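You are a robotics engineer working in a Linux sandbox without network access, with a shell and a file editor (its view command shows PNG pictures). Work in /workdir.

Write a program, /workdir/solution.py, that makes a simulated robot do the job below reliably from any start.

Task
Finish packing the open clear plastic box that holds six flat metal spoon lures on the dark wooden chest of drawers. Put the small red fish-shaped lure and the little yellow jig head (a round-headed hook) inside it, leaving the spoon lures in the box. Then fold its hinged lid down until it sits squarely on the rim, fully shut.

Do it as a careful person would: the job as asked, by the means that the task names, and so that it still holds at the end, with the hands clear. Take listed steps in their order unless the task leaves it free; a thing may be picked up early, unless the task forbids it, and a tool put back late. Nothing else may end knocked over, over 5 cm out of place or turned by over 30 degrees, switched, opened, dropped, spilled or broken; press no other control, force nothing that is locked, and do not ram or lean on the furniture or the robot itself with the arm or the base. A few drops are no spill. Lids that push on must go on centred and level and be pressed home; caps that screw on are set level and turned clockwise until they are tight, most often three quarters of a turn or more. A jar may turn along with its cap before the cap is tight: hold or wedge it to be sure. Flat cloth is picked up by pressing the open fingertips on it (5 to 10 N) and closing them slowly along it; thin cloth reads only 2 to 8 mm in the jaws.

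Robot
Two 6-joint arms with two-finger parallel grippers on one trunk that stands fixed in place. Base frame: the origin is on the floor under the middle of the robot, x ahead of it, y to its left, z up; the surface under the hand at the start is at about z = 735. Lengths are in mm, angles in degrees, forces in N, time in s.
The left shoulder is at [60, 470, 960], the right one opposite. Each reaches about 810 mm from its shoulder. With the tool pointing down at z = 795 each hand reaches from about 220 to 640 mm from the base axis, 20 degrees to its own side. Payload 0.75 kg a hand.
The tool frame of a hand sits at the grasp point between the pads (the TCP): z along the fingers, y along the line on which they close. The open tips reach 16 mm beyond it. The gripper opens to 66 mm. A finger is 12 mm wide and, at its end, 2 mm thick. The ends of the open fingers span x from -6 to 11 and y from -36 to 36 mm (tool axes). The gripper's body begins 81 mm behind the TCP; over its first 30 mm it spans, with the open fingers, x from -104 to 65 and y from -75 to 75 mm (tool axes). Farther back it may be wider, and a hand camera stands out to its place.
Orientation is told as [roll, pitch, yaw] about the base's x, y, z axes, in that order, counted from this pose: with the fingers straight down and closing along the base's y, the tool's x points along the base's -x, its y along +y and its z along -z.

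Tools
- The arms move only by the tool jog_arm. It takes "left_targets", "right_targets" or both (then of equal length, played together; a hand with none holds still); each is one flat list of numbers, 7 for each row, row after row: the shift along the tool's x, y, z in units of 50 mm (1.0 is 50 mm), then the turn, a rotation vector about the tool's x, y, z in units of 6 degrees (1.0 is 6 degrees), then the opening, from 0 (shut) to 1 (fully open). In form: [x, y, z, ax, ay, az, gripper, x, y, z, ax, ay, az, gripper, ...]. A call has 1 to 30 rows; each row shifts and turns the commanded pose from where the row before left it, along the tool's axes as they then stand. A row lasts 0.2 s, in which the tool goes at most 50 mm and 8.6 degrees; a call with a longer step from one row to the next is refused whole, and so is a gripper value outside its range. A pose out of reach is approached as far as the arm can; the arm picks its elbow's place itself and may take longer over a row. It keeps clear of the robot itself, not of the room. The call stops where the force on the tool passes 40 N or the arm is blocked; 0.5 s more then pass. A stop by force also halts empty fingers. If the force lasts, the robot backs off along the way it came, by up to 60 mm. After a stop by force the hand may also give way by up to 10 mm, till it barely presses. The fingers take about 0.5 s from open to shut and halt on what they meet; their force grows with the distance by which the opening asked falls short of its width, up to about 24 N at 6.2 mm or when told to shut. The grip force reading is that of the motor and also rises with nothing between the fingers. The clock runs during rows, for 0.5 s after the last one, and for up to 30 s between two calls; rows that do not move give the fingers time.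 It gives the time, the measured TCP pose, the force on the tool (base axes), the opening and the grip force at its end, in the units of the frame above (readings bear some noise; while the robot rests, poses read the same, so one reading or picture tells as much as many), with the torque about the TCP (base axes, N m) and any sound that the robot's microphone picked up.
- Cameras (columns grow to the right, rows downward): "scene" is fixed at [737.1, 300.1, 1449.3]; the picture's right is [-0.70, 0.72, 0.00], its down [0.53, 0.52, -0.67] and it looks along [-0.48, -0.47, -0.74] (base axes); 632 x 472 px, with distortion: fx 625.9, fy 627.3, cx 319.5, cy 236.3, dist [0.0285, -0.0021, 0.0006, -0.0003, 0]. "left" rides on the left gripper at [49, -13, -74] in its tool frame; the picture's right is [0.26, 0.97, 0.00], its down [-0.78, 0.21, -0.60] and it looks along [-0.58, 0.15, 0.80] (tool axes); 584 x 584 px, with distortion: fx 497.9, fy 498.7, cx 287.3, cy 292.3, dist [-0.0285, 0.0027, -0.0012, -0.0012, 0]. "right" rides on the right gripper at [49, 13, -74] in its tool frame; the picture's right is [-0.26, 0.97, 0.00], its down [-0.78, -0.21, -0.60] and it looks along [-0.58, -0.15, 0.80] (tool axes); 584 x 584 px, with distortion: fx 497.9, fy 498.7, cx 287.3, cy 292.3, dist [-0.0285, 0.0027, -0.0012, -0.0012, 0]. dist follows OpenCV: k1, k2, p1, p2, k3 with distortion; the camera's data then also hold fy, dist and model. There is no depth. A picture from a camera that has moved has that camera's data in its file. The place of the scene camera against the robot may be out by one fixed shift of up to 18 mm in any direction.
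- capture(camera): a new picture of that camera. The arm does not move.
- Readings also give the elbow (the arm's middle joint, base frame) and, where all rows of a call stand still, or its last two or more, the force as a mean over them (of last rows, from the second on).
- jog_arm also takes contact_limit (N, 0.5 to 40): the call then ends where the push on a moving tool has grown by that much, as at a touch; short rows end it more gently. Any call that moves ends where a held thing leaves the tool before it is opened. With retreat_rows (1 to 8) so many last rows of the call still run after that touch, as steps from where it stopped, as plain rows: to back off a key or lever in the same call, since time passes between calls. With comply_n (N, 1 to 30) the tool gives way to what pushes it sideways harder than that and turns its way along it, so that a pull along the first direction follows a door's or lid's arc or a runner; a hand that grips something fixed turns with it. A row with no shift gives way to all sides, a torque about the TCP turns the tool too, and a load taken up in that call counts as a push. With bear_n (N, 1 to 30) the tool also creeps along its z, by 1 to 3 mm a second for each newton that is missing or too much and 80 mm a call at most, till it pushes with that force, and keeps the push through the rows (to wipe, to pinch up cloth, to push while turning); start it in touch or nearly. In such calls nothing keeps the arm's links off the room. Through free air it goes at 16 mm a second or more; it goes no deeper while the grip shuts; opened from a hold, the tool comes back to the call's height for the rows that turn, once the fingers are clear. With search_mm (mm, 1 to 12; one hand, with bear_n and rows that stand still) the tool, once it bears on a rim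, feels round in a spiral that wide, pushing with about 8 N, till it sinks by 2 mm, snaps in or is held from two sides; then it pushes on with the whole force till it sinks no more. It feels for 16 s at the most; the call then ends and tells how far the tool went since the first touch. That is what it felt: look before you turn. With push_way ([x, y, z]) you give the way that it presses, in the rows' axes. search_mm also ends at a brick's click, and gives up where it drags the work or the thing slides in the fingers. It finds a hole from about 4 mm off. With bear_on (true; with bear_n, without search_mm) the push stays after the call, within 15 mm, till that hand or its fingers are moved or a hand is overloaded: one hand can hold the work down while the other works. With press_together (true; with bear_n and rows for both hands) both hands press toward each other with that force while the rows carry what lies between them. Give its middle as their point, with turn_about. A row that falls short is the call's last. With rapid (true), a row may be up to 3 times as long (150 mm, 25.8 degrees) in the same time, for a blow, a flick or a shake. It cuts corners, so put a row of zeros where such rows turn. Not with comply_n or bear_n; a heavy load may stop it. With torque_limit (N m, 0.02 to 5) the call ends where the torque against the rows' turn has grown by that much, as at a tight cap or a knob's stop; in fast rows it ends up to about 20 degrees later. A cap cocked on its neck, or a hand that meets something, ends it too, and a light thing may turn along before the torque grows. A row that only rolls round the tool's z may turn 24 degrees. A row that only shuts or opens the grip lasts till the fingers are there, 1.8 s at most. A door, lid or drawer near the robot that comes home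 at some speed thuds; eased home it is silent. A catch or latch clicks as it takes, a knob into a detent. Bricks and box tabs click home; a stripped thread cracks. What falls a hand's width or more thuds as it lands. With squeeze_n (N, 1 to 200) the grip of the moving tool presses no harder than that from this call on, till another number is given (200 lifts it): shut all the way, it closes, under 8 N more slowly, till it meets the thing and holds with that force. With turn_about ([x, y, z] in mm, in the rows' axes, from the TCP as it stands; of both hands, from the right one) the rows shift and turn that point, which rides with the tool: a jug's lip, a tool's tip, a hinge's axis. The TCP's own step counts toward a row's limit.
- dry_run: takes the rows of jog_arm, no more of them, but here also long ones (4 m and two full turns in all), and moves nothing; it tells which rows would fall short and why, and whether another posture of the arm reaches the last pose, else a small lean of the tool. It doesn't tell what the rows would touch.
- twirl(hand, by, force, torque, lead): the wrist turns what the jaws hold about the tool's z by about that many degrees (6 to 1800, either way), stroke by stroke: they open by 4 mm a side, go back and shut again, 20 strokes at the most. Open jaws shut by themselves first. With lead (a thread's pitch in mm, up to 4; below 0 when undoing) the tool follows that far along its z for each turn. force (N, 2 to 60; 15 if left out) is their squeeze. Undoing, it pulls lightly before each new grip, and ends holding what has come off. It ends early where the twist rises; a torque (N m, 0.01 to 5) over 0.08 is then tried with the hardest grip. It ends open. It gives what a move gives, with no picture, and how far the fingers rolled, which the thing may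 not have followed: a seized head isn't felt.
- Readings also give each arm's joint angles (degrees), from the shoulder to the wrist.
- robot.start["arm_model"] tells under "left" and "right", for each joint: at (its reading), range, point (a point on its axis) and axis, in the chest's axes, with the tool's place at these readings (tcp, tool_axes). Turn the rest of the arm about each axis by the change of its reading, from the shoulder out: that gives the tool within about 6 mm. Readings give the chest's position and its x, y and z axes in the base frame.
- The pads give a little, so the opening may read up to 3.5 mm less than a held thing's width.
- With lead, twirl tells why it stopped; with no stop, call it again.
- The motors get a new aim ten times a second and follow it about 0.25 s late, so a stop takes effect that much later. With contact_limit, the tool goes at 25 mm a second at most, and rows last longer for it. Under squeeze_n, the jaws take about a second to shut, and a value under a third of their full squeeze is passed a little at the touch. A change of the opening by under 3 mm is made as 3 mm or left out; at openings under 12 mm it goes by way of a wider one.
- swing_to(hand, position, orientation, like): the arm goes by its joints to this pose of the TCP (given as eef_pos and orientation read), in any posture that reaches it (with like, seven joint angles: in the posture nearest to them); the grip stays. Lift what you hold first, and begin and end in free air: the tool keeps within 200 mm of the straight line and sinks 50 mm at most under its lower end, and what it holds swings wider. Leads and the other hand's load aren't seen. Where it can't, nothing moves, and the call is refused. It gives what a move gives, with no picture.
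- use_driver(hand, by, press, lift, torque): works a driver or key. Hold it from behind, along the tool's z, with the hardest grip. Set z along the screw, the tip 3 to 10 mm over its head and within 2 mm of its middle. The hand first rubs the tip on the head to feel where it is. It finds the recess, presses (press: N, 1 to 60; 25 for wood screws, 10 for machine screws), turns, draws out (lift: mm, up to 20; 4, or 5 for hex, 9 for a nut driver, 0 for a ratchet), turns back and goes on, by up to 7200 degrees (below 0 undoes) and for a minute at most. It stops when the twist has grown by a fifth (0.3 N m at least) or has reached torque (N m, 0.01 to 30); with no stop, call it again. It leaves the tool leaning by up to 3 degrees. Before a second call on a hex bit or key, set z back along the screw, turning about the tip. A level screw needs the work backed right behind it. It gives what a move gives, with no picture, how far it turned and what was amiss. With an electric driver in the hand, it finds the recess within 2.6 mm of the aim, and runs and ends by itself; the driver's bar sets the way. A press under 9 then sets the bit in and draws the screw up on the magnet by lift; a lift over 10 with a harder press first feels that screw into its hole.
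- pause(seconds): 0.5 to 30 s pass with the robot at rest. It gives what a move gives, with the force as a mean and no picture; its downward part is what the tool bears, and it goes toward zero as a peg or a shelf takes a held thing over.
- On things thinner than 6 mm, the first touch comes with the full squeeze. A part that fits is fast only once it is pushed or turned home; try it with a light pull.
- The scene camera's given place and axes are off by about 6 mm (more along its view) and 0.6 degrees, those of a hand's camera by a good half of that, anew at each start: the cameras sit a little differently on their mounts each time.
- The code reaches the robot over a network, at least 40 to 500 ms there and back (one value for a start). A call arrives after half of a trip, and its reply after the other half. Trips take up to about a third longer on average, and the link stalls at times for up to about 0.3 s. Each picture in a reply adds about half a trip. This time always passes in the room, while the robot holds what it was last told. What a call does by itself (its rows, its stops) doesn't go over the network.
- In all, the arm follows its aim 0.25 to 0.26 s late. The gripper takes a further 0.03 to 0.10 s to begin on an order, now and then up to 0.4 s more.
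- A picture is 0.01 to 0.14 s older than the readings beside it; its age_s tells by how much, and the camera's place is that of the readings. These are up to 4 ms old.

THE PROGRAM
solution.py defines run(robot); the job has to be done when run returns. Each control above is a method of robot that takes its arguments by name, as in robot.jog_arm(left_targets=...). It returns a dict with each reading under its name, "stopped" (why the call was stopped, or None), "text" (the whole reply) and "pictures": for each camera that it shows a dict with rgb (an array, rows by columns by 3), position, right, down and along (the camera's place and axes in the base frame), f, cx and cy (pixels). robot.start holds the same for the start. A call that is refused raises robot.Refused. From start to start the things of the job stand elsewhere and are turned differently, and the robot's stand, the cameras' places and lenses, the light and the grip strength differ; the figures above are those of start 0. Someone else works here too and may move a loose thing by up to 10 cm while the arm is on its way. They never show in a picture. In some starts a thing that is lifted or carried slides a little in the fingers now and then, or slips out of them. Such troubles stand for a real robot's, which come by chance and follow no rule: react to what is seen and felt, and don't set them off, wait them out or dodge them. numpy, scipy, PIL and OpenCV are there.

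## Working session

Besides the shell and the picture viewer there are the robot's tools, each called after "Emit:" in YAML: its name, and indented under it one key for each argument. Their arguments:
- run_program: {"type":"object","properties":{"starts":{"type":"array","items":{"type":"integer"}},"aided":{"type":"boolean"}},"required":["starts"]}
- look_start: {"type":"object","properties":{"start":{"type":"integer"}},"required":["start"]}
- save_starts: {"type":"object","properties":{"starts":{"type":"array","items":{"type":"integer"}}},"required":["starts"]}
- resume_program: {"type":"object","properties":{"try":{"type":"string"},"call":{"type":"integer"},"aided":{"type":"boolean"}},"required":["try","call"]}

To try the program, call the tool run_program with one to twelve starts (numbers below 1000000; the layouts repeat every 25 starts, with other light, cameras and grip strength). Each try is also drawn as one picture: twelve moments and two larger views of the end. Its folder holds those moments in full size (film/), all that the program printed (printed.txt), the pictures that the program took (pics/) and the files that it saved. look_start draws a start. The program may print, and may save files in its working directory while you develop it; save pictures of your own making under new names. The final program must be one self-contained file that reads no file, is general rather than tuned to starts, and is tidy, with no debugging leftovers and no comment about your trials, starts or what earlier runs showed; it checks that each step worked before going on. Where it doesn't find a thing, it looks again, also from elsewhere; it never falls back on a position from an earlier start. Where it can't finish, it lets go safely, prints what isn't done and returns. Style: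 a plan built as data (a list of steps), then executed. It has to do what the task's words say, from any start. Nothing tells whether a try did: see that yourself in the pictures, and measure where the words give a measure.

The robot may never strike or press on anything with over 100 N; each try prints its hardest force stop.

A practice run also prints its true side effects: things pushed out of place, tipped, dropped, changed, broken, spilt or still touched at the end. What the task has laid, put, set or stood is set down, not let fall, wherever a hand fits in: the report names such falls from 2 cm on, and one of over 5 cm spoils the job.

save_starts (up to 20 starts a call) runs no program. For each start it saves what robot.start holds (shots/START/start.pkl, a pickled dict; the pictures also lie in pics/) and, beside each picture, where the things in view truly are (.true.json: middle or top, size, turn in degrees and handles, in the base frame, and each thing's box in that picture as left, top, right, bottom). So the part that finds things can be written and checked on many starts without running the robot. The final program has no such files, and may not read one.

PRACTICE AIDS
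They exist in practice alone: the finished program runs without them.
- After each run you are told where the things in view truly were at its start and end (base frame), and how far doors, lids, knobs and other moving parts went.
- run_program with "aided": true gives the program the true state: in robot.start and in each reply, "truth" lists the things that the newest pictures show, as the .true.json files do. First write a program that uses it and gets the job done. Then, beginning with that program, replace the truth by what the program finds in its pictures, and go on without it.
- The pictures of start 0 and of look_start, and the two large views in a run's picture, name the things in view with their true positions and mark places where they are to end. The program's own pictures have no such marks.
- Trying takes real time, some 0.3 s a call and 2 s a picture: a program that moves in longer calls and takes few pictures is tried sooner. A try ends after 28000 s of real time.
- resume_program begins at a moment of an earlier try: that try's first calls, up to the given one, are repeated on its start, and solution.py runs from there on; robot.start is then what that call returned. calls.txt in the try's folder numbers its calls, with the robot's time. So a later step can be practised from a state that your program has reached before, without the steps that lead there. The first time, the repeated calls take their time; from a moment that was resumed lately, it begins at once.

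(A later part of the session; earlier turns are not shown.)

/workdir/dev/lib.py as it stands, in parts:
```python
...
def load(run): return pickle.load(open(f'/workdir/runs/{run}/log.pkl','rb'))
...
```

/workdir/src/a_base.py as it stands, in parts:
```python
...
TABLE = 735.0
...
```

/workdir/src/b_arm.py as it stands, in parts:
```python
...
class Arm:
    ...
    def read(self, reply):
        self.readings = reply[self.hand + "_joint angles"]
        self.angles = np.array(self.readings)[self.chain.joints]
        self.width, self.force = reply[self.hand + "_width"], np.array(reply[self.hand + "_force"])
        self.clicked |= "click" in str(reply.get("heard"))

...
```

```bash
cd /workdir; cat src/i_job.py
```

```text
# The job

class Job:
    """What is known of the scene, and the actions that the plan is made of."""

    def __init__(self, robot):
        self.robot = robot
        self.arms = {hand: Arm(robot, hand) for hand in ("left", "right")}
        self.box, self.last_seen, self.lid_moved = None, {}, False
        self.lifted, self.laid, self.tried_grips = set(), set(), []

    # Moving about

    def move(self, arm, goal, stride=35.0):
        """Takes an arm to joint angles by a clear way, with the other arm out of it."""
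        if goal is None:
            raise Trouble(f"the {arm.hand} hand cannot reach where it has to go")
        if self.other(arm).pose()[0][1] * arm.side > -300:
            self.park(self.other(arm))
        arm.travel(plan_route(arm, self.box, goal), stride)

    def park(self, arm):
        goal = arm.reach(np.array([300, 350 * arm.side, TABLE + 290]), tool_axes(0))
        arm.travel(plan_route(arm, self.box, goal), 40)

    def withdraw(self, arm):
        """Lifts a hand straight up until it and its load are above the box's walls."""
        place, axes = arm.pose()
        height = TABLE + CARRY_LEVEL - lowest_point(axes, np.vstack([fingers(arm.width), arm.load]))
        goal = raised(arm, place, axes, height)
        if goal is not None and height > place[2] + 3:
            arm.travel([goal], 20)
        if not arm.in_step:
            arm.take_over()

    def other(self, arm):
        return self.arms["right" if arm.hand == "left" else "left"]

    def arm_for(self, place):
        """The arm on that side of the box."""
        return self.arms["left" if place[1] > self.box.origin[1] + 20 else "right"]

    def lid_arm(self):
        return self.arms["left" if self.box.origin[1] > 0 else "right"]

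    # Looking

    def scene(self):
        return View(self.robot.capture(camera="scene")["pictures"]["scene"])

    def calibrate(self, hand):
        """Finds where the camera sits on the hand, from its own fingers against the wall."""
        arm = self.arms[hand]
        arm.take_over()
        for yaw, pitch in ((0, 50), (25 * arm.side, 40), (0, 25)):
            arm.travel([arm.reach(np.array([300, 210 * arm.side, TABLE + 315]), tool_axes(yaw, pitch))], 40)
            shots = []
            for opening in (FULL_WIDTH / 2, FULL_WIDTH):
                arm.set_jaws(opening)
                shots.append((arm.look(), opening))
            mount = fit_mount(shots, *arm.mount)
            if mount:
                arm.mount = mount
                return self.park(arm)
        raise Trouble("the fingers do not show plainly")

    def view_box(self, arm, settled=True):
        """Looks into the open box with an empty hand and takes over where it stands; gives the view and the fit."""
        box, arm.opening = self.box, FULL_WIDTH
        for turn, distance in ((-20, 340), (0, 380), (-40, 320), (15, 420)):
            self.move(arm, plan_view(arm, box, box.world([15, 0, 25]), distance, box.yaw + turn * arm.side))
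            view = arm.look()
            guess = find_spoons(view, box.origin)
            fit = guess and fit_open_box(view, guess, settled)
            if fit:
                box.follow(view, fit)
                return view, fit
            if guess:
                box.origin = guess["origin"]
        raise Trouble("the open box does not show")

    def find_box(self):
        """Finds the box, and learns from it how far each hand's true pose is from its readings."""
        def glances():
            yield from (View(self.robot.start["pictures"][hand]) for hand in self.arms if self.box is None)
            for x, y in ((450, -80), (450, 80), (450, -240), (450, 240), (350, -80), (350, 80)):
                arm = self.arms["left" if y > 0 else "right"]
                self.move(arm, plan_view(arm, None, np.array([x, y, TABLE]), 400, 0))
                yield arm.look()

        overview = find_spoons(self.scene()) or find_spoons(View(self.robot.start["pictures"]["scene"]))
        guess = overview or next(filter(None, map(find_spoons, glances())), None)
        if guess is None:
            raise Trouble("no box with spoon lures shows")
        box = self.box = Box(guess["origin"], guess["yaw"], 100.0)
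        fits, yaws = {}, [overview["yaw"]] * 8 if overview else []
        for arm in (self.arms["right"], self.arms["left"]):
            fits[arm] = self.view_box(arm, settled=False)
            yaws.append(box.yaw)
        box.yaw = azimuth(sum(map(heading, yaws)))
        for arm, (view, fit) in fits.items():
            twist = box.axes @ fit["camera"].axes @ view.axes.T
            lever = view.axes @ arm.mount[1].T @ arm.mount[0]
            camera = view.place - lever + twist @ lever
            arm.twist, arm.rise = twist @ arm.twist, arm.rise + TABLE + fit["camera"].place[2] - camera[2]
            box.origin = np.r_[(camera - box.axes @ fit["camera"].place)[:2], TABLE]

    def confirm_box(self, view):
        """Whether the spoons in the view lie where they should; small errors of the box's place are taken up."""
        box, shifts = self.box, []
        for stripe in find_stripes(view, TABLE + SPOON_TOP):
            row = box.world(STRIPES[:3] if stripe["gold"] else STRIPES[3:])
            shifts.append(min(stripe["place"] - row, key=np.linalg.norm))
        small = [shift for shift in shifts if np.linalg.norm(shift) < 13]
        if small:
            box.origin = box.origin + np.median(small, axis=0) * len(small) / (len(small) + 0.5)
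        return 2 * len(small) >= len(shifts)

    def sights(self, view, lure, doubt=4.0):
        """What the view shows of the lure round the box and, once it has been lifted, in it."""
        box, along = self.box, np.outer(np.arange(-18, 8, 5), self.box.axes[:, 1])
        blades = [stripe["place"] + along for stripe in find_stripes(view, TABLE + SPOON_TOP) if stripe["gold"]]

        def believable(sight):
            if not box.holds(sight["place"]):
                x, y, _ = box.local(sight["place"])
                return sight["miss"] < 1.2 and abs(x) < 230 and abs(y) < 380
            glint = any(np.linalg.norm(blade - sight["place"], axis=1).min() < 9 for blade in blades)
            return sight["miss"] < 1.6 and lure in self.lifted and not glint

        return list(filter(believable, find_lure(view, lure, TABLE + lure.radius + 2, doubt)))

    def search(self, lure):
        """Finds the lure with a hand's camera; gives the arm, the view and the sighting."""
        def spots():
            if lure in self.last_seen:
                yield self.last_seen.pop(lure), 250
            yield from ((sight["place"], 250) for sight in self.sights(self.scene(), lure, 8.0)[:2])
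            for x, y in ((-10, 170), (-70, -200), (-60, 0), (70, 170), (-60, -290), (20, -170), (-70, 200)):
                yield self.box.world([x, y, 0]), 330

        for spot, distance in spots():
            arm = self.arm_for(spot)
            arm.opening = FULL_WIDTH
            for _ in range(3):
                stand = plan_view(arm, self.box, spot, distance, self.box.yaw - 15 * arm.side)
                if stand is None:
                    break
                self.move(arm, stand)
                view = arm.look()
                self.confirm_box(view)
                sights = self.sights(view, lure)
                if not sights:
                    break
                sight = sights[0]
                place = sight["place"]
                near = distance < 300 and np.linalg.norm(place - spot) < 60 and arm is self.arm_for(place)
                plain = sight["whole"] and (sight["plain"] > 0.45 or distance < 240)
                if self.box.holds(place) or near and plain:
                    self.last_seen[lure] = place
                    return arm, view, sight
                spot, distance, arm = place, 210 if near else 250, self.arm_for(place)
        raise Unseen(f"the {lure.name} does not show")

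    def track(self, arm, lure, sight):
        """Looks at the lure again from close by."""
        found = [s for s in find_lure(arm.look(), lure, sight["place"][2], 2.5) if s["miss"] < 1.6]
        if not found:
            raise Trouble(f"the {lure.name} is out of sight")
        fresh = min(found, key=lambda s: np.linalg.norm(s["place"] - sight["place"]))
        self.last_seen[lure] = fresh["place"]
        if fresh["plain"] < 0.5:
            fresh["yaw"] = sight["yaw"]
        if np.linalg.norm(fresh["place"] - sight["place"]) > 18 or abs(wrap(fresh["yaw"] - sight["yaw"])) > 14:
            raise Trouble(f"the {lure.name} is not where it was")
        return fresh

    # Packing

    def holder(self, lure):
        """The arm that has the lure in its jaws, if any. Jaws that have lost it are opened."""
        for arm in self.arms.values():
            if arm.grip and arm.grip.lure is lure:
                if -6.5 < arm.width - 2 * lure.radius < 4:
                    return arm
                self.last_seen[lure] = np.r_[arm.pose()[0][:2], TABLE]
                arm.let_go()
        return None

    def slide_box(self, shifts):
        """Slides the box by the first of the shifts that a hand can give it, if any."""
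        box = self.box
        for shift in shifts:
            way = unit(shift)
            arm = self.arm_for(box.world(-BOX_HALF[1] * way))
            plan = plan_push(arm, box, shift)
            if plan:
                break
        else:
            return

        def goal(offset):
            return arm.reach(box.world(plan[0] + offset - RUN_UP * way), box.axes @ plan[1])

        arm.opening = FULL_WIDTH
        self.move(arm, goal((CARRY_LEVEL - PUSH_LEVEL) * UP))
        self.confirm_box(arm.look())
        arm.settle(goal(0), 3.0, 12)
        box.slid = box.slid + shift
        arm.travel([goal(shift + RUN_UP * way), goal(shift)], 6, learn=False)
        box.origin = box.world(shift)
        self.withdraw(arm)

    def pick(self, lure):
        """Takes the lure up, watching it all the way down; nothing is done if it is held or packed already."""
        if self.holder(lure):
            return
        arm, view, sight = self.search(lure)
        if self.box.holds(sight["place"]):
            return
        self.laid.discard(lure)
        clutter = find_clutter(view, sight["place"])
        failed = [axes for place, axes in self.tried_grips if np.linalg.norm(place - sight["place"]) < 15]
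        axes = plan_grip(arm, self.box, lure, sight, clutter, failed)
        if axes is None:
            self.slide_box(plan_slide(arm, self.box, lure, sight, clutter))
            self.view_box(arm)
            raise Trouble(f"there was no room for a grip on the {lure.name}")

        def goal(gap):
            return arm.reach(grip_place(lure, sight, axes)[0] - gap * axes[:, 2], axes)

        def approach(gap, tolerance, stride):
            if arm.settle(goal(gap), tolerance, stride) > tolerance + 4:
                raise Trouble(f"the way down to the {lure.name} is blocked")

        self.tried_grips.append((sight["place"], axes))
        arm.opening = lure.opening
        self.move(arm, goal(HOVER))
        sight = self.track(arm, lure, sight)
        approach(32, 3.0, 20)
        sight = self.track(arm, lure, sight)
        for _ in range(4):
            approach(9, 2.0, 10)
            landed = arm.lower(goal(0)) > 2.5
            sight = self.track(arm, lure, sight)
            place, now = arm.pose()
            off = (sight["place"] - place) @ now - PAD
            deep = off[2] < (7 if landed else min(6, grip_place(lure, sight, axes)[1] + 0.5 * lure.radius))
            if deep and abs(off[0]) < 0.5 * lure.radius and abs(off[1]) < 5:
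                break
        else:
            raise Trouble(f"the fingers do not come to the {lure.name}")
        droop = np.clip(sight["place"][2] - TABLE - lure.radius, -6, 12)
        arm.grip = Grip(lure, (PAD + off) * [1, 0, 1], now.T @ rot([0, 0, sight["yaw"]]), arm.angles, droop)
        arm.set_jaws(0.0)
        if self.holder(lure):
            self.lifted.add(lure)
            arm.travel([goal(25)], 8, learn=False)
            self.withdraw(arm)
        if not self.holder(lure):
            raise Trouble(f"the {lure.name} is not in the jaws")

    def put(self, lure):
        """Carries the held lure over the box, lowers it to the floor and lets go."""
        arm, box = self.holder(lure), self.box
        if arm is None:
            return

        def check_held():
            if not self.holder(lure):
                raise Trouble(f"the {lure.name} has left the jaws")

        def goal(lift):
            return arm.reach(box.world(place + (lift + arm.grip.droop) * UP), box.axes @ axes)

        for looked_again in (False, True):
            plan = plan_release(arm, box, lure, arm.grip.centre, arm.grip.turn)[1]
            if plan is None:
                raise Trouble(f"no room for the {lure.name} within reach")
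            place, axes = plan
            self.move(arm, goal(CARRY_LEVEL - RELEASE_LEVEL), 25)
            check_held()
            if self.confirm_box(arm.look()) or looked_again:
                break
            self.view_box(self.other(arm))
            check_held()
        drop = last_drop(place, axes, arm.load, fingers(lure.release))
        for lift, tolerance in ((CARRY_LEVEL - RELEASE_LEVEL - 8, 3.0), (9, 2.0)):
            arm.settle(goal(lift), tolerance, 12)
            check_held()
        if arm.lower(goal(-drop)) > drop + 8:
            raise Trouble(f"the {lure.name} does not get down to the box's floor")
        check_held()
        arm.let_go()
        self.laid.add(lure)
        self.last_seen[lure] = box.world(place * [1, 1, 0])
        self.withdraw(arm)

    def check_packed(self, lure):
        """Sees the lure lie in the box; one that was set down there and is hidden must show nowhere else."""
        box = self.box
        sights = [sight for sight in self.sights(self.view_box(self.lid_arm())[0], lure) if box.holds(sight["place"])]
        try:
            sight = sights[0] if sights else self.search(lure)[2]
        except Unseen:
            if lure in self.laid:
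                return print(f"The {lure.name} was set down in the box and shows nowhere outside it.")
            raise
        self.last_seen[lure] = sight["place"]
        if not box.holds(sight["place"]):
            raise Trouble(f"the {lure.name} lies outside the box")
        box.packed[lure] = box.local(sight["place"]), sight["yaw"] - box.yaw

    # Shutting

    def view_lid(self):
        """Finds the lid's angle once it has been moved."""
        box, arm = self.box, self.lid_arm()
        arm.opening = FULL_WIDTH
        for turn, distance in ((-20, 320), (0, 360), (-40, 300)):
            self.move(arm, plan_view(arm, box, box.world([5, 0, 40]), distance, box.yaw + turn * arm.side))
            view = arm.look()
            if find_spoons(view, box.origin):
                return self.view_box(arm)
            fit = fit_lowered_lid(view, box.origin, box.yaw)
            if fit:
                return box.follow(view, fit)
        raise Trouble("the lid does not show")

    def fold_lid(self):
        """Reaches over the lid with shut fingers and draws it down along its arc."""
        box, arm = self.box, self.lid_arm()
        if self.lid_moved:
            self.view_lid()
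        if box.angle < 20:
            return
        side = 40.0 * arm.side
        behind = on_lid([LID_SPAN[1] - 12, side, 28], box.angle)
        arm.opening = 0.0
        self.move(arm, plan_touch(arm, box, np.r_[behind[:2], HINGE[2] + TAB_END + 25]))
        arc = [on_lid([110 + angle / 12, side * min(1, angle / 60), 8 + angle / 25], angle)
               for angle in np.linspace(box.angle - 5, 8, 16)]
        arm.clicked, self.lid_moved = False, True
        arm.travel([plan_touch(arm, box, point) for point in [behind] + arc], 9)
        if sum(box.holds(stripe["place"]) for stripe in find_stripes(arm.look(), TABLE + SPOON_TOP)) > 1:
            raise Trouble("the lid has not come down")
        box.angle = 3.0

    def press_lid(self):
        """Presses on the lid just inside its front edge, a little harder each time, until the catch clicks."""
        box, arm = self.box, self.lid_arm()
        spot = on_lid([117, 0, 0], 0)
        arm.opening = 0.0
        if arm.pose()[0][2] > TABLE + 120:
            self.move(arm, plan_touch(arm, box, spot + 50 * UP))
        arm.settle(plan_touch(arm, box, spot + 24 * UP), 2.5)
        arm.lower(plan_touch(arm, box, spot + 10 * UP))
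        for _ in range(14):
            if arm.clicked or arm.force[2] > 34:
                break
            arm.nudge(-3 * UP)
        arm.travel([plan_touch(arm, box, spot + 60 * UP)], 15, learn=False)

    def check_shut(self):
        """The lid is shut if its catch has clicked and it is seen to lie level on the box."""
        self.view_lid()
        if self.box.angle > 8:
            raise Trouble(f"the lid stands open by {self.box.angle:.0f} degrees")
        if not self.lid_arm().clicked:
            raise Trouble("the catch has not clicked")

    # Ending

    def put_back(self):
        """Lays whatever a hand still holds down where it was taken from."""
        for arm in self.arms.values():
            if arm.grip and self.holder(arm.grip.lure):
                place, axes = arm.pose(arm.grip.source)
                self.move(arm, arm.reach(place - HOVER * axes[:, 2], axes), 25)
                arm.settle(arm.reach(place + 9 * UP, axes), 2.0, 12)
                arm.lower(arm.grip.source)
                arm.let_go()

    def clear_hands(self):
        for arm in self.arms.values():
            self.withdraw(arm)
            self.park(arm)

    def back_off(self):
        for arm in self.arms.values():
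            self.withdraw(arm)


# Each step: what it is for, how often it may be tried, and its actions; an action raises Trouble if its check fails.
PLAN = [
    ("measure the left hand's camera", 2, [(Job.calibrate, "left")]),
    ("measure the right hand's camera", 2, [(Job.calibrate, "right")]),
    ("find the box", 3, [(Job.find_box,)]),
    ("put the red lure into the box", 8, [(Job.pick, CRANKBAIT), (Job.put, CRANKBAIT), (Job.check_packed, CRANKBAIT)]),
    ("put the jig head into the box", 8, [(Job.pick, JIG), (Job.put, JIG), (Job.check_packed, JIG)]),
    ("shut the lid", 3, [(Job.fold_lid,), (Job.press_lid,), (Job.check_shut,)]),
]
ENDING = [
    ("let go of what is held", 3, [(Job.put_back,)]),
    ("take the hands away", 3, [(Job.clear_hands,)]),
]


def attempt(job, aim, tries, actions):
    """Carries out one step, backing off and starting it anew when something goes wrong; tells whether it worked."""
    for number in range(tries):
        try:
            if number:
                job.back_off()
            for action, *arguments in actions:
                action(job, *arguments)
            return True
        except (Trouble, job.robot.Refused, ValueError) as trouble:
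            print(f"Trying to {aim}: {trouble}.")
    return False


def run(robot):
    job = Job(robot)
    undone = list(itertools.dropwhile(lambda step: attempt(job, *step), PLAN))
    undone += [step for step in ENDING if not attempt(job, *step)]
    if undone:
        print("Not done:", "; ".join(aim for aim, _, _ in undone))
    else:
        print("Done: both lures are in the box and its lid is shut.")
```

```bash
cd /workdir; cat dev/v1.py; cat dev/v2.py; cat dev/spy.py; cat dev/dropper.py; ls runs/022_start0; cat runs/022_start0/printed.txt | head -40
```

```text
exec(open('/workdir/dev/lib.py').read())
log=load(sys.argv[1])
C={h:Chain(log[0]['r'],h) for h in('left','right')}
a,b=int(sys.argv[2]),int(sys.argv[3])
for i,e in enumerate(log):
    if not(a<=i<b) or i==0: continue
    r=e['r']; 
    h='left' if ('left_targets' in e['args'] or e['args'].get('hand')=='left' or e['args'].get('camera')=='left') else 'right'
    s=f"{i} {r.get('clock',0):.0f} {e['kind'][:4]} {h[0]} {'/'.join(e['stack'][-2:])}"
    if e['kind']=='jog_arm':
        q=np.array(r[h+'_joint angles'])[C[h].joints]
        s+=f" n={len(e['args'][h+'_targets'])//7}"
        w=e['loc'].get('want')
        if w is not None:
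            s+=f" dq={q-w} dp={(C[h].forward(q)[0]-C[h].forward(w)[0]).round(1)}"
        s+=f" w={r[h+'_width']} F={r[h+'_force']}"
    if 'off' in e['loc']: s+=f" off={e['loc']['off'].round(1)}"
    print(s)
exec(open('/workdir/dev/lib.py').read())
log=load(sys.argv[1]); ids=[int(x) for x in sys.argv[2].split(',')]
ims=[]
for i,e,h,v,p,R in views(log):
    if i not in ids: continue
    im=bgr(v); lure=JIG if e['loc'].get('lure')=='jig head' else CRANKBAIT
    if p is not None:
        w=e['arms'][h]['width']
        for a,b in finger_edges(w)[0]: dots(im,v.project(p+np.linspace(a,b,12)@R.T),(255,0,255))
        dots(im,v.project(p+R@PAD),(255,255,0),2)
        S=find_lure(v,lure,TABLE+lure.radius+2,6)
        for s in S[:1]:
            t=thing(e['r'].get('truth'),'yellow jig head' if lure is JIG else 'red crankbait')
            print(i,'place',s['place'],'yaw %.0f miss %.2f plain %.2f'%(s['yaw'],s['miss'],s['plain']),'tool',(s['place']-p)@R,'tcp',p,'z axis',R[:,2],'true',t and t['centre'])
            dots(im,v.project(s['place']),(0,255,0),2)
    label(im,i); ims.append(im)
sheet(ims,int(sys.argv[3]) if len(sys.argv)>3 else 584)


import pickle, sys, time
class Spy:
    def __init__(s,robot): s._r=robot; s.log=[dict(kind='start',r=robot.start,tag='')]; s.start=robot.start; s.Refused=robot.Refused
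    def __getattr__(s,n):
        def f(**k):
            r=getattr(s._r,n)(**k); fr=sys._getframe(1); names=[]; job=None; loc={}
            while fr:
                me=fr.f_locals.get('self')
                if isinstance(me,Job):
                    job=me; names.append(fr.f_code.co_name)
                    for key in ('lure','sight','off','plan'):
                        if key in fr.f_locals and key not in loc: loc[key]=fr.f_locals[key].name if key=='lure' else fr.f_locals[key]
                if isinstance(me,Arm) and fr.f_code.co_name=='travel': loc['want']=fr.f_locals.get('here'); loc['ways']=fr.f_locals.get('ways'); loc['learn']=fr.f_locals.get('learn')
                fr=fr.f_back
            r2={a:b for a,b in r.items() if a!='arm_model'}
            s.log.append(dict(kind=n,args=k,r=r2,tag=names[-1] if names else '',stack=names[::-1],loc=loc,cpu=time.process_time(),box=job and job.box and (job.box.origin.copy(),job.box.yaw,job.box.angle),
                arms={h:dict(cmd=a.command.copy(),q=a.angles.copy(),width=a.width,mount=a.mount,twist=a.twist,rise=a.rise,learned=dict(a.learned)) for h,a in job.arms.items()} if job else {})); return r
        return f
_run=run
def run(robot):
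    robot=Spy(robot)
    try: _run(robot)
    finally: pickle.dump(robot.log,open('log.pkl','wb'))

_put=Job.put; _done=set()
def _drop(self,lure):
    arm=self.holder(lure)
    if arm is None or lure in _done: return _put(self,lure)
    _done.add(lure); box=self.box
    rng=np.random.default_rng(int(abs(self.robot.start['left_eef_pos'][0]*1000+self.robot.start['right_eef_pos'][1]*77))+len(_done))
    side=1 if lure is CRANKBAIT else -1
    for _ in range(200):
        gap=rng.uniform(2,22) if lure is JIG else rng.uniform(12,22)
        p=np.array([rng.uniform(-60 if lure is JIG else -5,40),side*(88+gap),0]) if (side>0 or rng.random()<0.5) else np.array([-63-gap,rng.uniform(-88,-20),0])
        axes=tool_axes(rng.uniform(-120,120) if lure is JIG else rng.choice([10,190])+rng.uniform(-12,12),rng.uniform(-15,15))
        place=box.world(p)-axes@arm.grip.centre; place[2]=TABLE+(62 if lure is JIG else rng.uniform(40,62))-lowest_point(axes,np.vstack([fingers(arm.width),arm.load]))
        q=arm.solve(place,axes,SPARE)
        if q is not None and box.room(place,axes,hand_shape(arm,40,arm.load))>3: break
    self.move(arm,q,25); print('dropping',lure.name,p.round(),round(azimuth((axes@arm.grip.turn)[:,0])-box.yaw))
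    self.last_seen[lure]=np.r_[arm.pose()[0][:2],TABLE]; arm.let_go()
    raise Trouble('dropped')
PLAN[3][2][1]=(_drop,CRANKBAIT); PLAN[4][2][1]=(_drop,JIG)
calls.txt
film
film.png
log.pkl
pics
printed.txt
solution.py
dropping red lure [  0. 106.   0.] -11
Trying to put the red lure into the box: dropped.
Trying to put the red lure into the box: the left arm stopped: stopped in row 3 (left hand): the force on the tool passed its limit at 40 N (the readings are from after the stop); the commanded pose is now the measured one.
dropping jig head [   8. -107.    0.] 142
Trying to put the jig head into the box: dropped.
Trying to put the jig head into the box: there was no room for a grip on the jig head.
Done: both lures are in the box and its lid is shut.
```

```bash
cd /workdir; python dev/v1.py 022_start0 30 56
```

```text
30 56 jog_ l pick n=5 dq=[ 0.   -0.41  0.22 -0.1   0.18  0.27] dp=[-0.1  0.5  2.8] w=35.2 F=[-15.3, 16.0, 8.5]
31 0 capt l pick/track
32 58 jog_ l pick n=4 w=16.3 F=[-7.6, 10.0, 4.6] off=[-1.2  0.9  3.7]
33 60 jog_ l pick n=7 dq=[ 0.    0.41 -0.15 -0.1  -0.07 -0.06] dp=[ 0.1  0.3 -3.2] w=16.3 F=[15.0, -16.6, -8.9] off=[-1.2  0.9  3.7]
34 62 jog_ l pick/withdraw n=6 dq=[ 0.    0.44  0.06 -0.06 -0.07 -0.08] dp=[-0.6  0.9 -4.6] w=16.3 F=[-2.8, 2.2, -9.3] off=[-1.2  0.9  3.7]
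35 65 jog_ l _drop/move n=7 dq=[-0.05 -0.05  0.33  0.07 -0.34  0.28] dp=[ 0.1  0.3 -1.2] w=16.3 F=[-20.0, 25.6, -1.0]
36 66 jog_ l _drop n=4 w=25.3 F=[-18.5, 24.8, 0.2]
37 68 jog_ l back_off/withdraw n=4 dq=[ 0.1   0.42 -0.41 -0.2   0.32 -0.07] dp=[-0.4 -0.  -2.1] w=25.3 F=[1.1, 0.4, -6.9]
38 74 jog_ l search/move n=25 dq=[-0.1  -0.09 -0.08  0.07  0.29 -0.08] dp=[0.2 0.8 1.3] w=66.0 F=[9.6, -12.5, -3.7]
39 0 capt l pick/search
40 78 jog_ l pick/move n=11 dq=[ 0.02  0.08 -0.06 -0.29  0.04  0.21] dp=[ 0.5  0.5 -0.4] w=34.9 F=[-13.4, 14.5, 2.9]
41 0 capt l pick/track
42 80 jog_ l pick n=6 dq=[-0.09 -0.02 -0.02  0.19  0.3  -0.1 ] dp=[-0.3  1.   0.1] w=34.9 F=[-16.8, 18.1, 4.3]
43 0 capt l pick/track
44 83 jog_ l pick n=6 dq=[-0.04 -0.26 -0.34  0.23  0.48 -0.5 ] dp=[ 0.5 -0.9  4.3] w=35.2 F=[-21.4, 23.7, 10.4]
45 84 jog_ l pick n=2 dq=[ 0.   -0.36 -0.04  0.13  0.08 -0.56] dp=[ 0.5 -1.2  3.9] w=35.1 F=[10.7, -12.2, 12.8]
46 85 jog_ l pick n=2 dq=[ 0.   -0.36  0.    0.13  0.   -0.26] dp=[ 0.6 -1.2  3.8] w=35.2 F=[-11.1, 11.7, 14.1]
47 86 jog_ l pick n=6 dq=[ 0.   -1.56  0.62  0.14  0.93 -0.29] dp=[-0.7  0.4 12.5] w=35.2 F=[-5.7, 6.3, 1.7]
48 89 jog_ l back_off/withdraw n=8 dq=[ 0.   -1.58  0.45 -0.35 -0.49  0.23] dp=[ 2.8 -1.6 14.4] w=34.9 F=[-4.0, 4.9, -8.1]
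49 90 swin l back_off/withdraw
50 93 jog_ l search/move n=11 dq=[ 0.08 -0.03  0.   -0.33 -0.01  0.64] dp=[0.4 0.2 0.3] w=66.0 F=[3.8, -3.9, -7.0]
51 0 capt l pick/search
52 101 jog_ l pick/move n=30 dq=[  0.61   0.27  -3.1   -0.37   4.93 -20.4 ] dp=[-3.7 -3.3 10.6] w=34.9 F=[17.7, -18.3, -3.8]
53 103 jog_ l pick/move n=7 dq=[ 0.11 -0.23  0.   -0.47 -0.27  0.2 ] dp=[ 1.2 -1.   2.6] w=34.9 F=[12.4, -13.1, -5.4]
54 0 capt l pick/track
55 105 jog_ l pick n=5 dq=[ 0.07  0.39  0.48  0.   -0.27 -0.05] dp=[-2.7  1.8 -6.3] w=34.9 F=[-13.9, 15.0, 4.7]
```

```bash
cd /workdir; python dev/v2.py 022_start0 39,41,43,51,54,57 400; python dev/v1.py 022_start0 56 66
```

```text
39 place [482.47  41.56 726.87] yaw -51 miss 0.71 plain 1.00 tool [-75.67  43.07 155.48] tcp [406.17  32.11 887.63] z axis [-0.02 -0.17 -0.98] true [478.0, 37.0, 742.0]
41 place [ 637.19 -285.41  744.4 ] yaw 109 miss 0.80 plain 1.00 tool [-357.97   -6.03  111.53] tcp [466.65  42.86 805.81] z axis [ 0.22 -0.04 -0.97] true [478.0, 37.0, 742.0]
43 place [ 566.1 -140.   746.8] yaw -45 miss 1.03 plain 1.00 tool [-198.56    0.86   46.71] tcp [471.5   39.72 765.77] z axis [ 0.21 -0.05 -0.98] true [478.0, 37.0, 742.0]
51 place [481.56  41.38 724.43] yaw -51 miss 0.79 plain 1.00 tool [-59.09  16.06 154.36] tcp [420.14  50.39 878.45] z axis [ 0.01  0.   -1.  ] true [478.0, 37.0, 742.0]
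54 place [473.88  42.25 734.83] yaw -48 miss 0.57 plain 1.00 tool [-0.75  6.28 69.68] tcp [463.97  58.39 802.18] z axis [ 0.22 -0.19 -0.95] true [478.0, 37.0, 742.0]
57 place [473.25  42.32 738.41] yaw -47 miss 0.53 plain 1.00 tool [ 5.58 -1.1  34.15] tcp [462.56  52.83 769.61] z axis [ 0.21 -0.19 -0.96] true [478.0, 37.0, 742.0]
56 106 jog_ l pick n=2 dq=[ 0.    0.39 -0.42  0.    0.53  0.  ] dp=[-0.4  0.4 -2.1] w=34.9 F=[-2.9, 4.8, -8.2]
57 0 capt l pick/track
58 108 jog_ l pick n=5 dq=[ 0.    0.05  0.67  0.   -0.33  0.  ] dp=[-2.1  2.2 -3.9] w=34.9 F=[-13.0, 14.9, 5.5]
59 110 jog_ l pick n=2 dq=[ 0.    0.2   0.17  0.   -0.33  0.  ] dp=[-0.4  0.4 -2.7] w=34.9 F=[-15.2, 16.1, 4.5]
60 111 jog_ l pick n=2 dq=[ 0.   -0.15 -0.13  0.    0.07  0.  ] dp=[ 0.7 -0.8  2.2] w=34.9 F=[-3.4, 3.4, -9.7]
61 112 jog_ l pick n=5 dq=[ 0.   -0.83  0.62  0.    0.   -0.1 ] dp=[-0.5  0.5  5.1] w=35.1 F=[-19.1, 20.8, 12.6]
62 0 capt l pick/track
63 114 jog_ l pick n=4 w=18.8 F=[-13.8, 13.7, 9.4] off=[-0.5 -0.8  4. ]
64 116 jog_ l pick n=6 dq=[ 0.04 -0.15  0.37  0.1  -0.52 -0.1 ] dp=[-0.4 -0.5 -0.1] w=18.8 F=[15.4, -16.3, -8.0] off=[-0.5 -0.8  4. ]
65 118 jog_ l pick/withdraw n=6 dq=[ 0.   -0.15  0.09 -0.1  -0.14  0.  ] dp=[ 0.4 -0.   1.2] w=18.8 F=[-1.8, 1.7, -8.7] off=[-0.5 -0.8  4. ]
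```

View /workdir/view/a.jpg

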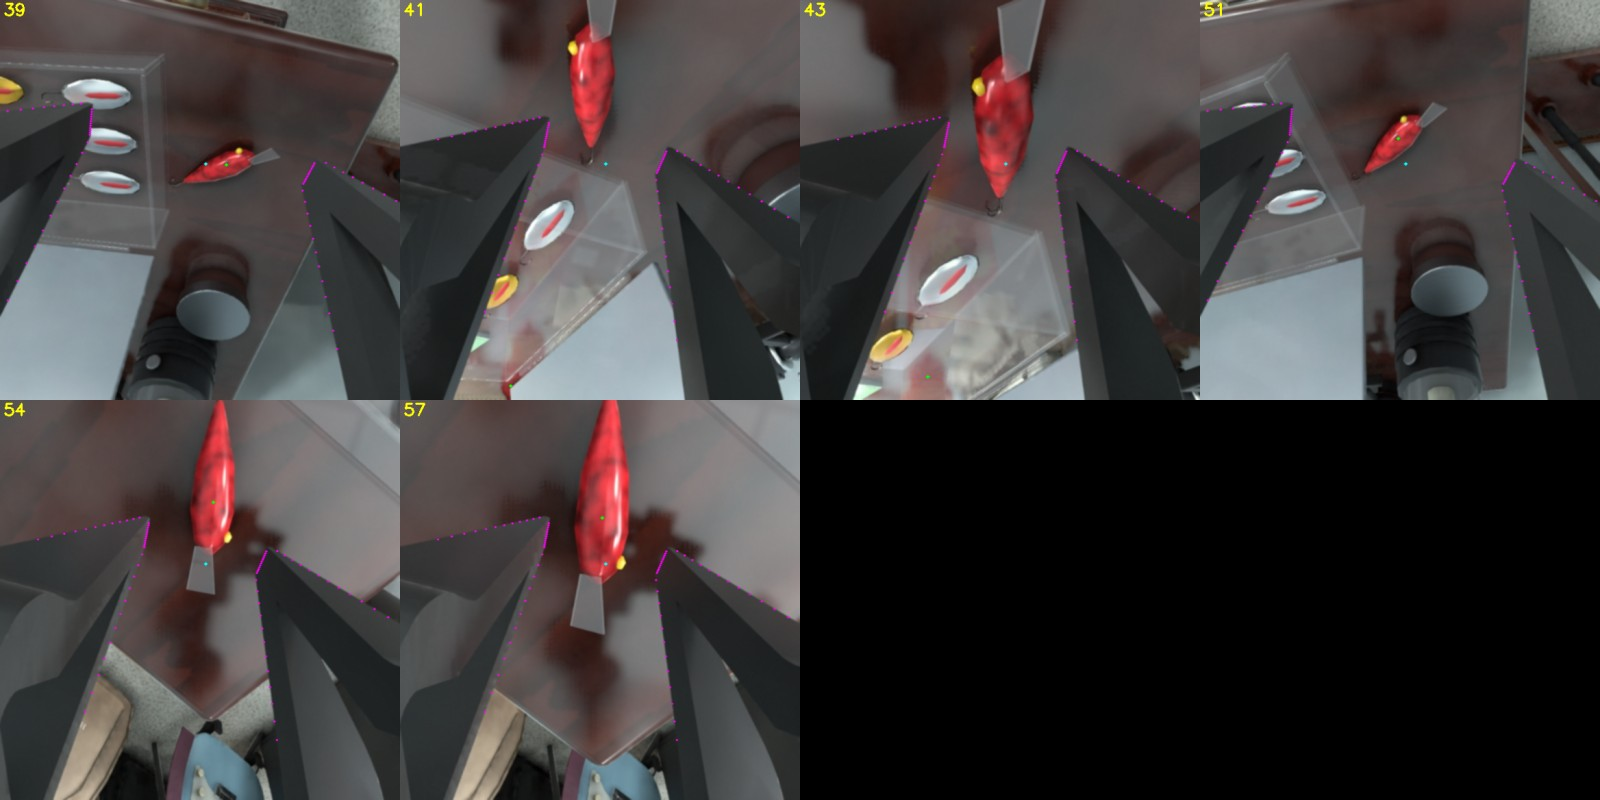

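```bash
cd /workdir; cat dev/lib.py; cat > dev/hts.py <<'EOF'
exec(open('/workdir/dev/lib.py').read())
import glob
for d in sys.argv[1:]:
  for run in sorted(glob.glob(f'/workdir/runs/{d}*')):
    try: log=load(run.split('/')[-1])
    except Exception as ex: print(run,ex); continue
    out=[];prev=None
    for i,e in enumerate(log):
        s=e.get('loc',{}).get('sight') if i else None
        if s is not None and 'pick' in e['stack']:
            z=round(s['place'][2]-TABLE-(9.2 if e['loc'].get('lure')=='red lure' else 5.65),1)
            key=(e['loc'].get('lure')[0],z)
            if key!=prev: out.append(f"{key[0]}{z}")
            prev=key
    print(run.split('/')[-1],' '.join(out))
EOF
python dev/hts.py 018 022
```

```text
import pickle,json,sys,glob,os
for f in sorted(glob.glob('/workdir/src/[a-w]_*.py')): exec(compile(open(f).read(),f,'exec'))
np.set_printoptions(precision=2,suppress=True,linewidth=200)
def start(s): return pickle.load(open(f'/workdir/shots/{s}/start.pkl','rb'))
def truth(s):
    T={}
    for c in ('scene','left','right'):
        for t in json.load(open(f'/workdir/shots/{s}/pics/000_{c}.true.json'))['things']:
            if 'centre' in t: T[t['name']]=t
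    return T
def bgr(v): return np.clip(v.rgb[:,:,::-1],0,255).astype(np.uint8).copy()
def sheet(ims,sz=290,out='/workdir/view/a.jpg',W=1750):
    ims=[cv2.resize(i,(sz,int(sz*i.shape[0]/i.shape[1])),interpolation=cv2.INTER_AREA if sz<i.shape[1] else cv2.INTER_CUBIC) for i in ims]
    h=max(i.shape[0] for i in ims); ims=[np.pad(i,((0,h-i.shape[0]),(0,0),(0,0))) for i in ims]
    n=min(len(ims),max(1,W//sz))
    while len(ims)%n: ims.append(np.zeros_like(ims[0]))
    cv2.imwrite(out,np.vstack([np.hstack(ims[i:i+n]) for i in range(0,len(ims),n)]),[1,90])
def dots(im,uv,col=(0,255,0),r=1):
    for p in np.reshape(uv,(-1,2)):
        if np.abs(p).max()<5000: cv2.circle(im,(int(round(p[0]*16)),int(round(p[1]*16))),int(r*16),col,-1,cv2.LINE_AA,4)
def label(im,t,y=22): cv2.putText(im,str(t),(5,y),0,0.8,(0,255,255),2)
def shots(run): return [e for e in pickle.load(open(f'/workdir/runs/{run}/log.pkl','rb')) if e['kind']=='shot']
def tr(e,name):
    L=e['truth']['things'] if isinstance(e['truth'],dict) else e['truth']
    L=[t for t in L if t['name']==name and 'centre' in t]
    return L[0] if L else None
RUNS=['005_start%d'%i for i in (1,2,6,8,10,17)]
def nominal_mount(st,h):
    v=View(st['pictures'][h]); R=Rotation.from_euler('xyz',st[h+'_orientation'],degrees=True).as_matrix()@DOWN
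    return (v.place-st[h+'_eef_pos'])@R,R.T@v.axes
def mounts(run):
    log=pickle.load(open(f'/workdir/runs/{run}/log.pkl','rb')); st=log[0]['r']; M={}
    for h in('left','right'):
        S=[(View(e['pic']),e['open']*66) for e in log if e['kind']=='shot' and e['tag']=='fingers' and e['hand']==h and e['open'] in(1,.5)]
        M[h]=fit_mount(S,*nominal_mount(st,h))
    return M
def hand_view(e,M):
    v=View(e['pic']); m=M[e['hand']]; mask_fingers(v,m,e['open']*66)
    return v.moved(e['p']+e['R']@m[0],e['R']@m[1])
def load(run): return pickle.load(open(f'/workdir/runs/{run}/log.pkl','rb'))
def thing(truth,name):
    if truth is None: return None
    L=truth['things'] if isinstance(truth,dict) else truth
    L=[t for t in L if t['name']==name and 'centre' in t]
    return L[0] if L else None
def views(log,tags=None,raw=False):
    C={h:Chain(log[0]['r'],h) for h in('left','right')}
    for i,e in enumerate(log):
        if e['kind']!='capture' or (tags and e['tag'] not in tags): continue
        h=e['args']['camera']; v=View(e['r']['pictures'][h])
        if h=='scene': yield i,e,h,v,None,None; continue
        a=e['arms'][h]; p,R,_=C[h].forward(a['q'])
        if not raw: p,R=p+a['rise']*UP,a['twist']@R
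        mask_fingers(v,a['mount'],a['width'])
        yield i,e,h,v.moved(p+R@a['mount'][0],R@a['mount'][1]),p,R
018_start200 r0.4 r0.5 r0.4 r-0.3 j4.0 j8.3 j10.3 j7.7 j7.8 j4.6 j8.9 j10.0 j8.6 j8.9 j8.6 j4.1 j7.2 j9.9 j9.1 j8.8 j8.5 j4.4 j11.0 j13.1 j4.1 j8.4 j10.6 j9.4
018_start201 r1.5 r1.9 r2.7
018_start202 r-0.5 r-0.6 r-1.8 r-2.5 j3.0 j6.5 j9.2 j9.3
018_start203 r-1.0 r-0.8 j3.9 j7.9 j10.8 j9.7
018_start205 r0.3 r0.8 r1.8 r2.2 j4.3 j6.3 j8.1 j8.0
018_start207 r-0.1 r2.0 r3.2 r3.0 r2.3 r4.4 r4.8 r3.6 j3.2 j5.0 j7.4 j8.0
018_start209 r0.2 r1.7 r2.8 r2.7 j3.7 j5.5 j8.6 j10.0
018_start210 r1.4 r0.9 r1.6 r1.7 r1.4 j3.2 j5.2 j7.4 j7.5
018_start212 r-1.0 r0.7 r-0.1 r-1.5 r-0.5 r1.9 r1.4 j2.5 j5.7 j7.6 j3.3 j4.3 j4.8
018_start213 r-1.0 r-0.8 r-1.1 r-1.9 j3.6 j6.7 j10.4 j10.1
018_start216 r-1.5 r0.8 r0.5 r0.1 j3.9 j5.7 j7.6 j6.2
018_start217 r-0.6 r1.7 r2.4 r1.8 j2.8 j3.1 j6.0 j8.7 j7.7 j7.1
022_start0 r-3.8 r-4.4 r-7.0 r-6.4 r-16.5 r-20.1 r-17.6 r-19.1 r-10.7 r-9.6 r-8.0 j2.7 j5.2 j7.9 j7.2 j7.0 j3.1 j2.8 j5.1 j7.9 j7.2
022_start16 r1.5 r7.3 r-0.4 r0.2 r3.2 r4.1 r4.2 r6.3 r5.5 r5.8 r7.1 j3.3 j5.6 j7.6 j5.5 j5.6 j4.0 j3.4 j6.2 j7.4 j6.9
022_start21 r1.8 r3.0 r4.6 r4.8 r5.8 j3.8 j5.5 j8.3 j10.6 j4.4 j3.5 j9.2 j10.0 j9.9
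022_start3 r-0.1 r-2.5 r-0.3 r0.2 r1.3 r1.8 r1.7 r3.4 r3.9 r3.0 r1.2 r-0.9 j4.0 j10.2 j12.9 j10.6 j4.3 j5.6 j5.3
022_start9 r-0.2 r3.3 r4.3 r5.2 r2.3 r1.3 r2.0 r1.4 r1.1 j2.6 j4.4 j7.6 j7.8 j3.9 j4.6 j5.1 j2.4 j3.5 j1.9 j3.3 j3.6 j3.9 j4.7 j2.9 j3.1 j3.3 j3.2 j3.3 j2.7 j2.1 j1.7 j1.6 j2.0 j3.1 j4.1 j4.6 j4.8 j3.7 j2.6 j3.0 j2.8 j3.9 j4.8 j6.4 j6.8
```

```bash
cd /workdir; cat runs/022_start9/printed.txt; python dev/v1.py 022_start9 100 135 | cut -c1-170
```

```text
dropping red lure [ 14. 107.   0.] -3
Trying to put the red lure into the box: dropped.
Trying to put the red lure into the box: there was no room for a grip on the red lure.
dropping jig head [-75. -73.   0.] 88
Trying to put the jig head into the box: dropped.
Trying to put the jig head into the box: the fingers do not come to the jig head.
Trying to put the jig head into the box: the fingers do not come to the jig head.
Trying to put the jig head into the box: the fingers do not come to the jig head.
Trying to put the jig head into the box: the fingers do not come to the jig head.
Done: both lures are in the box and its lid is shut.
100 0 capt r pick/track
101 220 jog_ r pick n=5 dq=[ 0.17  0.04 -0.39 -0.31  0.    0.45] dp=[1.6 2.6 1.4] w=28.0 F=[-4.8, -1.1, 7.0]
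102 221 jog_ r pick n=2 dq=[ 0.07  0.    0.01 -0.31 -0.1   0.35] dp=[0.2 0.4 0.1] w=28.0 F=[-0.7, 0.4, 4.0]
103 0 capt r pick/track
104 224 jog_ r pick n=6 dq=[ 0.21  0.01  0.01 -0.26  0.56  0.71] dp=[-1.7 -0.8 -0.4] w=28.0 F=[-7.8, -7.0, 6.1]
105 226 jog_ r pick n=5 dq=[ 0.03 -0.9   0.26  0.34  0.31 -0.35] dp=[-0.1  0.3  5.2] w=28.3 F=[-14.5, -10.1, 19.4]
106 0 capt r pick/track
107 228 jog_ r pick n=5 dq=[ 0.21 -1.2   0.1   0.27  0.43  0.1 ] dp=[0.5 2.6 8. ] w=28.1 F=[-15.5, -9.1, 22.6] off=[-0.6 -1.6 10.6]
108 0 capt r pick/track off=[-0.6 -1.6 10.6]
109 230 jog_ r pick n=2 dq=[-0.01  0.14  0.29 -0.4  -0.51  0.21] dp=[-0.6 -0.8 -1.7] w=28.0 F=[9.5, 7.5, -9.4] off=[ 3.1 -1.8  8.6]
110 232 jog_ r pick n=3 dq=[ 0.1  -1.16  0.56 -0.42  0.22  0.36] dp=[-0.4 -0.5  6.2] w=28.6 F=[-15.6, -11.0, 23.1] off=[ 3.1 -1.8  8.6]
111 0 capt r pick/track off=[ 3.1 -1.8  8.6]
112 234 jog_ r pick n=5 dq=[-0.07 -1.31  0.37  0.26  0.36  0.1 ] dp=[0.8 0.1 7.8] w=28.6 F=[-16.9, -12.6, 24.2] off=[ 1.1  0.6 10.2]
113 0 capt r pick/track off=[ 1.1  0.6 10.2]
114 237 jog_ r back_off/withdraw n=7 dq=[ 0.   -0.27  0.24  0.19  0.42 -0.  ] dp=[-1.9 -1.6  0.5] w=28.0 F=[0.0, 1.6, -9.6]
115 239 jog_ r search/move n=7 dq=[-0.25 -0.21  0.08  0.47  0.14 -0.6 ] dp=[-0.3 -0.6  1.1] w=65.9 F=[-2.2, -1.3, -10.1]
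116 0 capt r pick/search
117 242 jog_ r search/move n=5 dq=[ 0.27 -0.3   0.21 -0.13 -0.12  0.4 ] dp=[-1.3  0.7  1.1] w=65.9 F=[-9.5, -8.6, 2.9]
118 0 capt r pick/search
119 248 jog_ r pick/move n=5 dq=[ 0.   -0.07  0.05 -0.01 -0.34 -0.29] dp=[0.7 0.7 0.4] w=28.0 F=[-4.7, -4.0, 4.6]
120 0 capt r pick/track
121 251 jog_ r pick n=5 dq=[-0.04 -0.11 -0.1   0.    0.05 -0.13] dp=[0.9 0.4 1.2] w=28.0 F=[-6.6, -4.9, 4.8]
122 0 capt r pick/track
123 253 jog_ r pick n=6 dq=[-0.11  0.14  0.08  0.   -0.06 -0.03] dp=[-0.1 -1.2 -1.3] w=28.0 F=[-7.3, -5.0, 5.9]
124 255 jog_ r pick n=3 dq=[ 0.   -1.    0.29  0.    0.67  0.1 ] dp=[-0.7 -0.6  6. ] w=28.6 F=[-13.8, -11.1, 21.0]
125 0 capt r pick/track
126 257 jog_ r pick n=5 dq=[ 0.08 -1.33  0.23  0.    0.77  0.37] dp=[-0.   0.7  8.6] w=28.6 F=[-16.0, -12.7, 24.2] off=[-0.7 -0.4  9.7]
127 0 capt r pick/track off=[-0.7 -0.4  9.7]
128 260 jog_ r pick n=5 dq=[ 0.12 -1.21  0.16  0.    0.51  0.42] dp=[0.5 1.6 8.1] w=28.6 F=[-16.7, -13.5, 21.5] off=[-0.3 -0.2 10.3]
129 0 capt r pick/track off=[-0.3 -0.2 10.3]
130 262 jog_ r pick n=2 dq=[-0.31  0.1  -0.3   0.   -0.28 -0.7 ] dp=[3.6 0.2 0.5] w=28.1 F=[-7.5, -8.4, 15.4] off=[2.3 1.  9.3]
131 263 jog_ r pick n=2 dq=[ 0.19  0.05  0.09 -0.4   0.02  0.56] dp=[-1.1 -0.1 -0.7] w=28.0 F=[11.4, 7.6, -8.7] off=[2.3 1.  9.3]
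132 265 jog_ r pick n=5 dq=[ 0.28 -1.19  0.31 -0.34  0.34  0.62] dp=[-0.3  1.6  7.5] w=28.6 F=[-14.4, -9.4, 21.9] off=[2.3 1.  9.3]
133 0 capt r pick/track off=[2.3 1.  9.3]
134 268 jog_ r back_off/withdraw n=7 dq=[-0.2  -0.07  0.09 -0.02 -0.01  0.19] dp=[ 0.7 -1.4  0.2] w=28.0 F=[2.6, 4.0, -8.6]
```

```bash
cd /workdir; python dev/v2.py 022_start9 100,106,116,122,125,129 560
```

```text
100 place [ 370.87 -199.12  745.79] yaw 166 miss 0.28 plain 0.33 tool [ 3.17 -1.91 79.68] tcp [ 352.35 -200.39  823.36] z axis [ 0.27  0.05 -0.96] true [355.0, -193.0, 742.0]
106 place [ 376.05 -200.66  742.52] yaw 170 miss 0.22 plain 0.70 tool [ 2.38 -1.7  19.82] tcp [ 372.57 -199.63  762.23] z axis [ 0.27  0.05 -0.96] true [355.0, -193.0, 742.0]
116 place [ 368.63 -191.37  745.26] yaw 182 miss 0.34 plain 0.34 tool [-54.69  -2.4  152.28] tcp [ 318.85 -213.15  897.69] z axis [-0.01  0.   -1.  ] true [355.0, -193.0, 740.0]
122 place [ 372.62 -193.84  745.62] yaw 180 miss 0.31 plain 0.55 tool [ 1.91 -0.36 42.15] tcp [ 368.64 -194.34  787.63] z axis [ 0.14  0.03 -0.99] true [355.0, -193.0, 740.0]
125 place [ 374.47 -194.64  742.98] yaw 178 miss 0.30 plain 0.45 tool [ 2.26 -0.57 18.85] tcp [ 373.97 -194.18  761.96] z axis [ 0.14  0.03 -0.99] true [355.0, -193.0, 740.0]
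129 place [ 374.73 -191.2   744.  ] yaw 182 miss 0.31 plain 0.46 tool [ 5.61  1.03 17.81] tcp [ 377.84 -191.72  762.43] z axis [ 0.14  0.04 -0.99] true [356.0, -191.0, 740.0]
```

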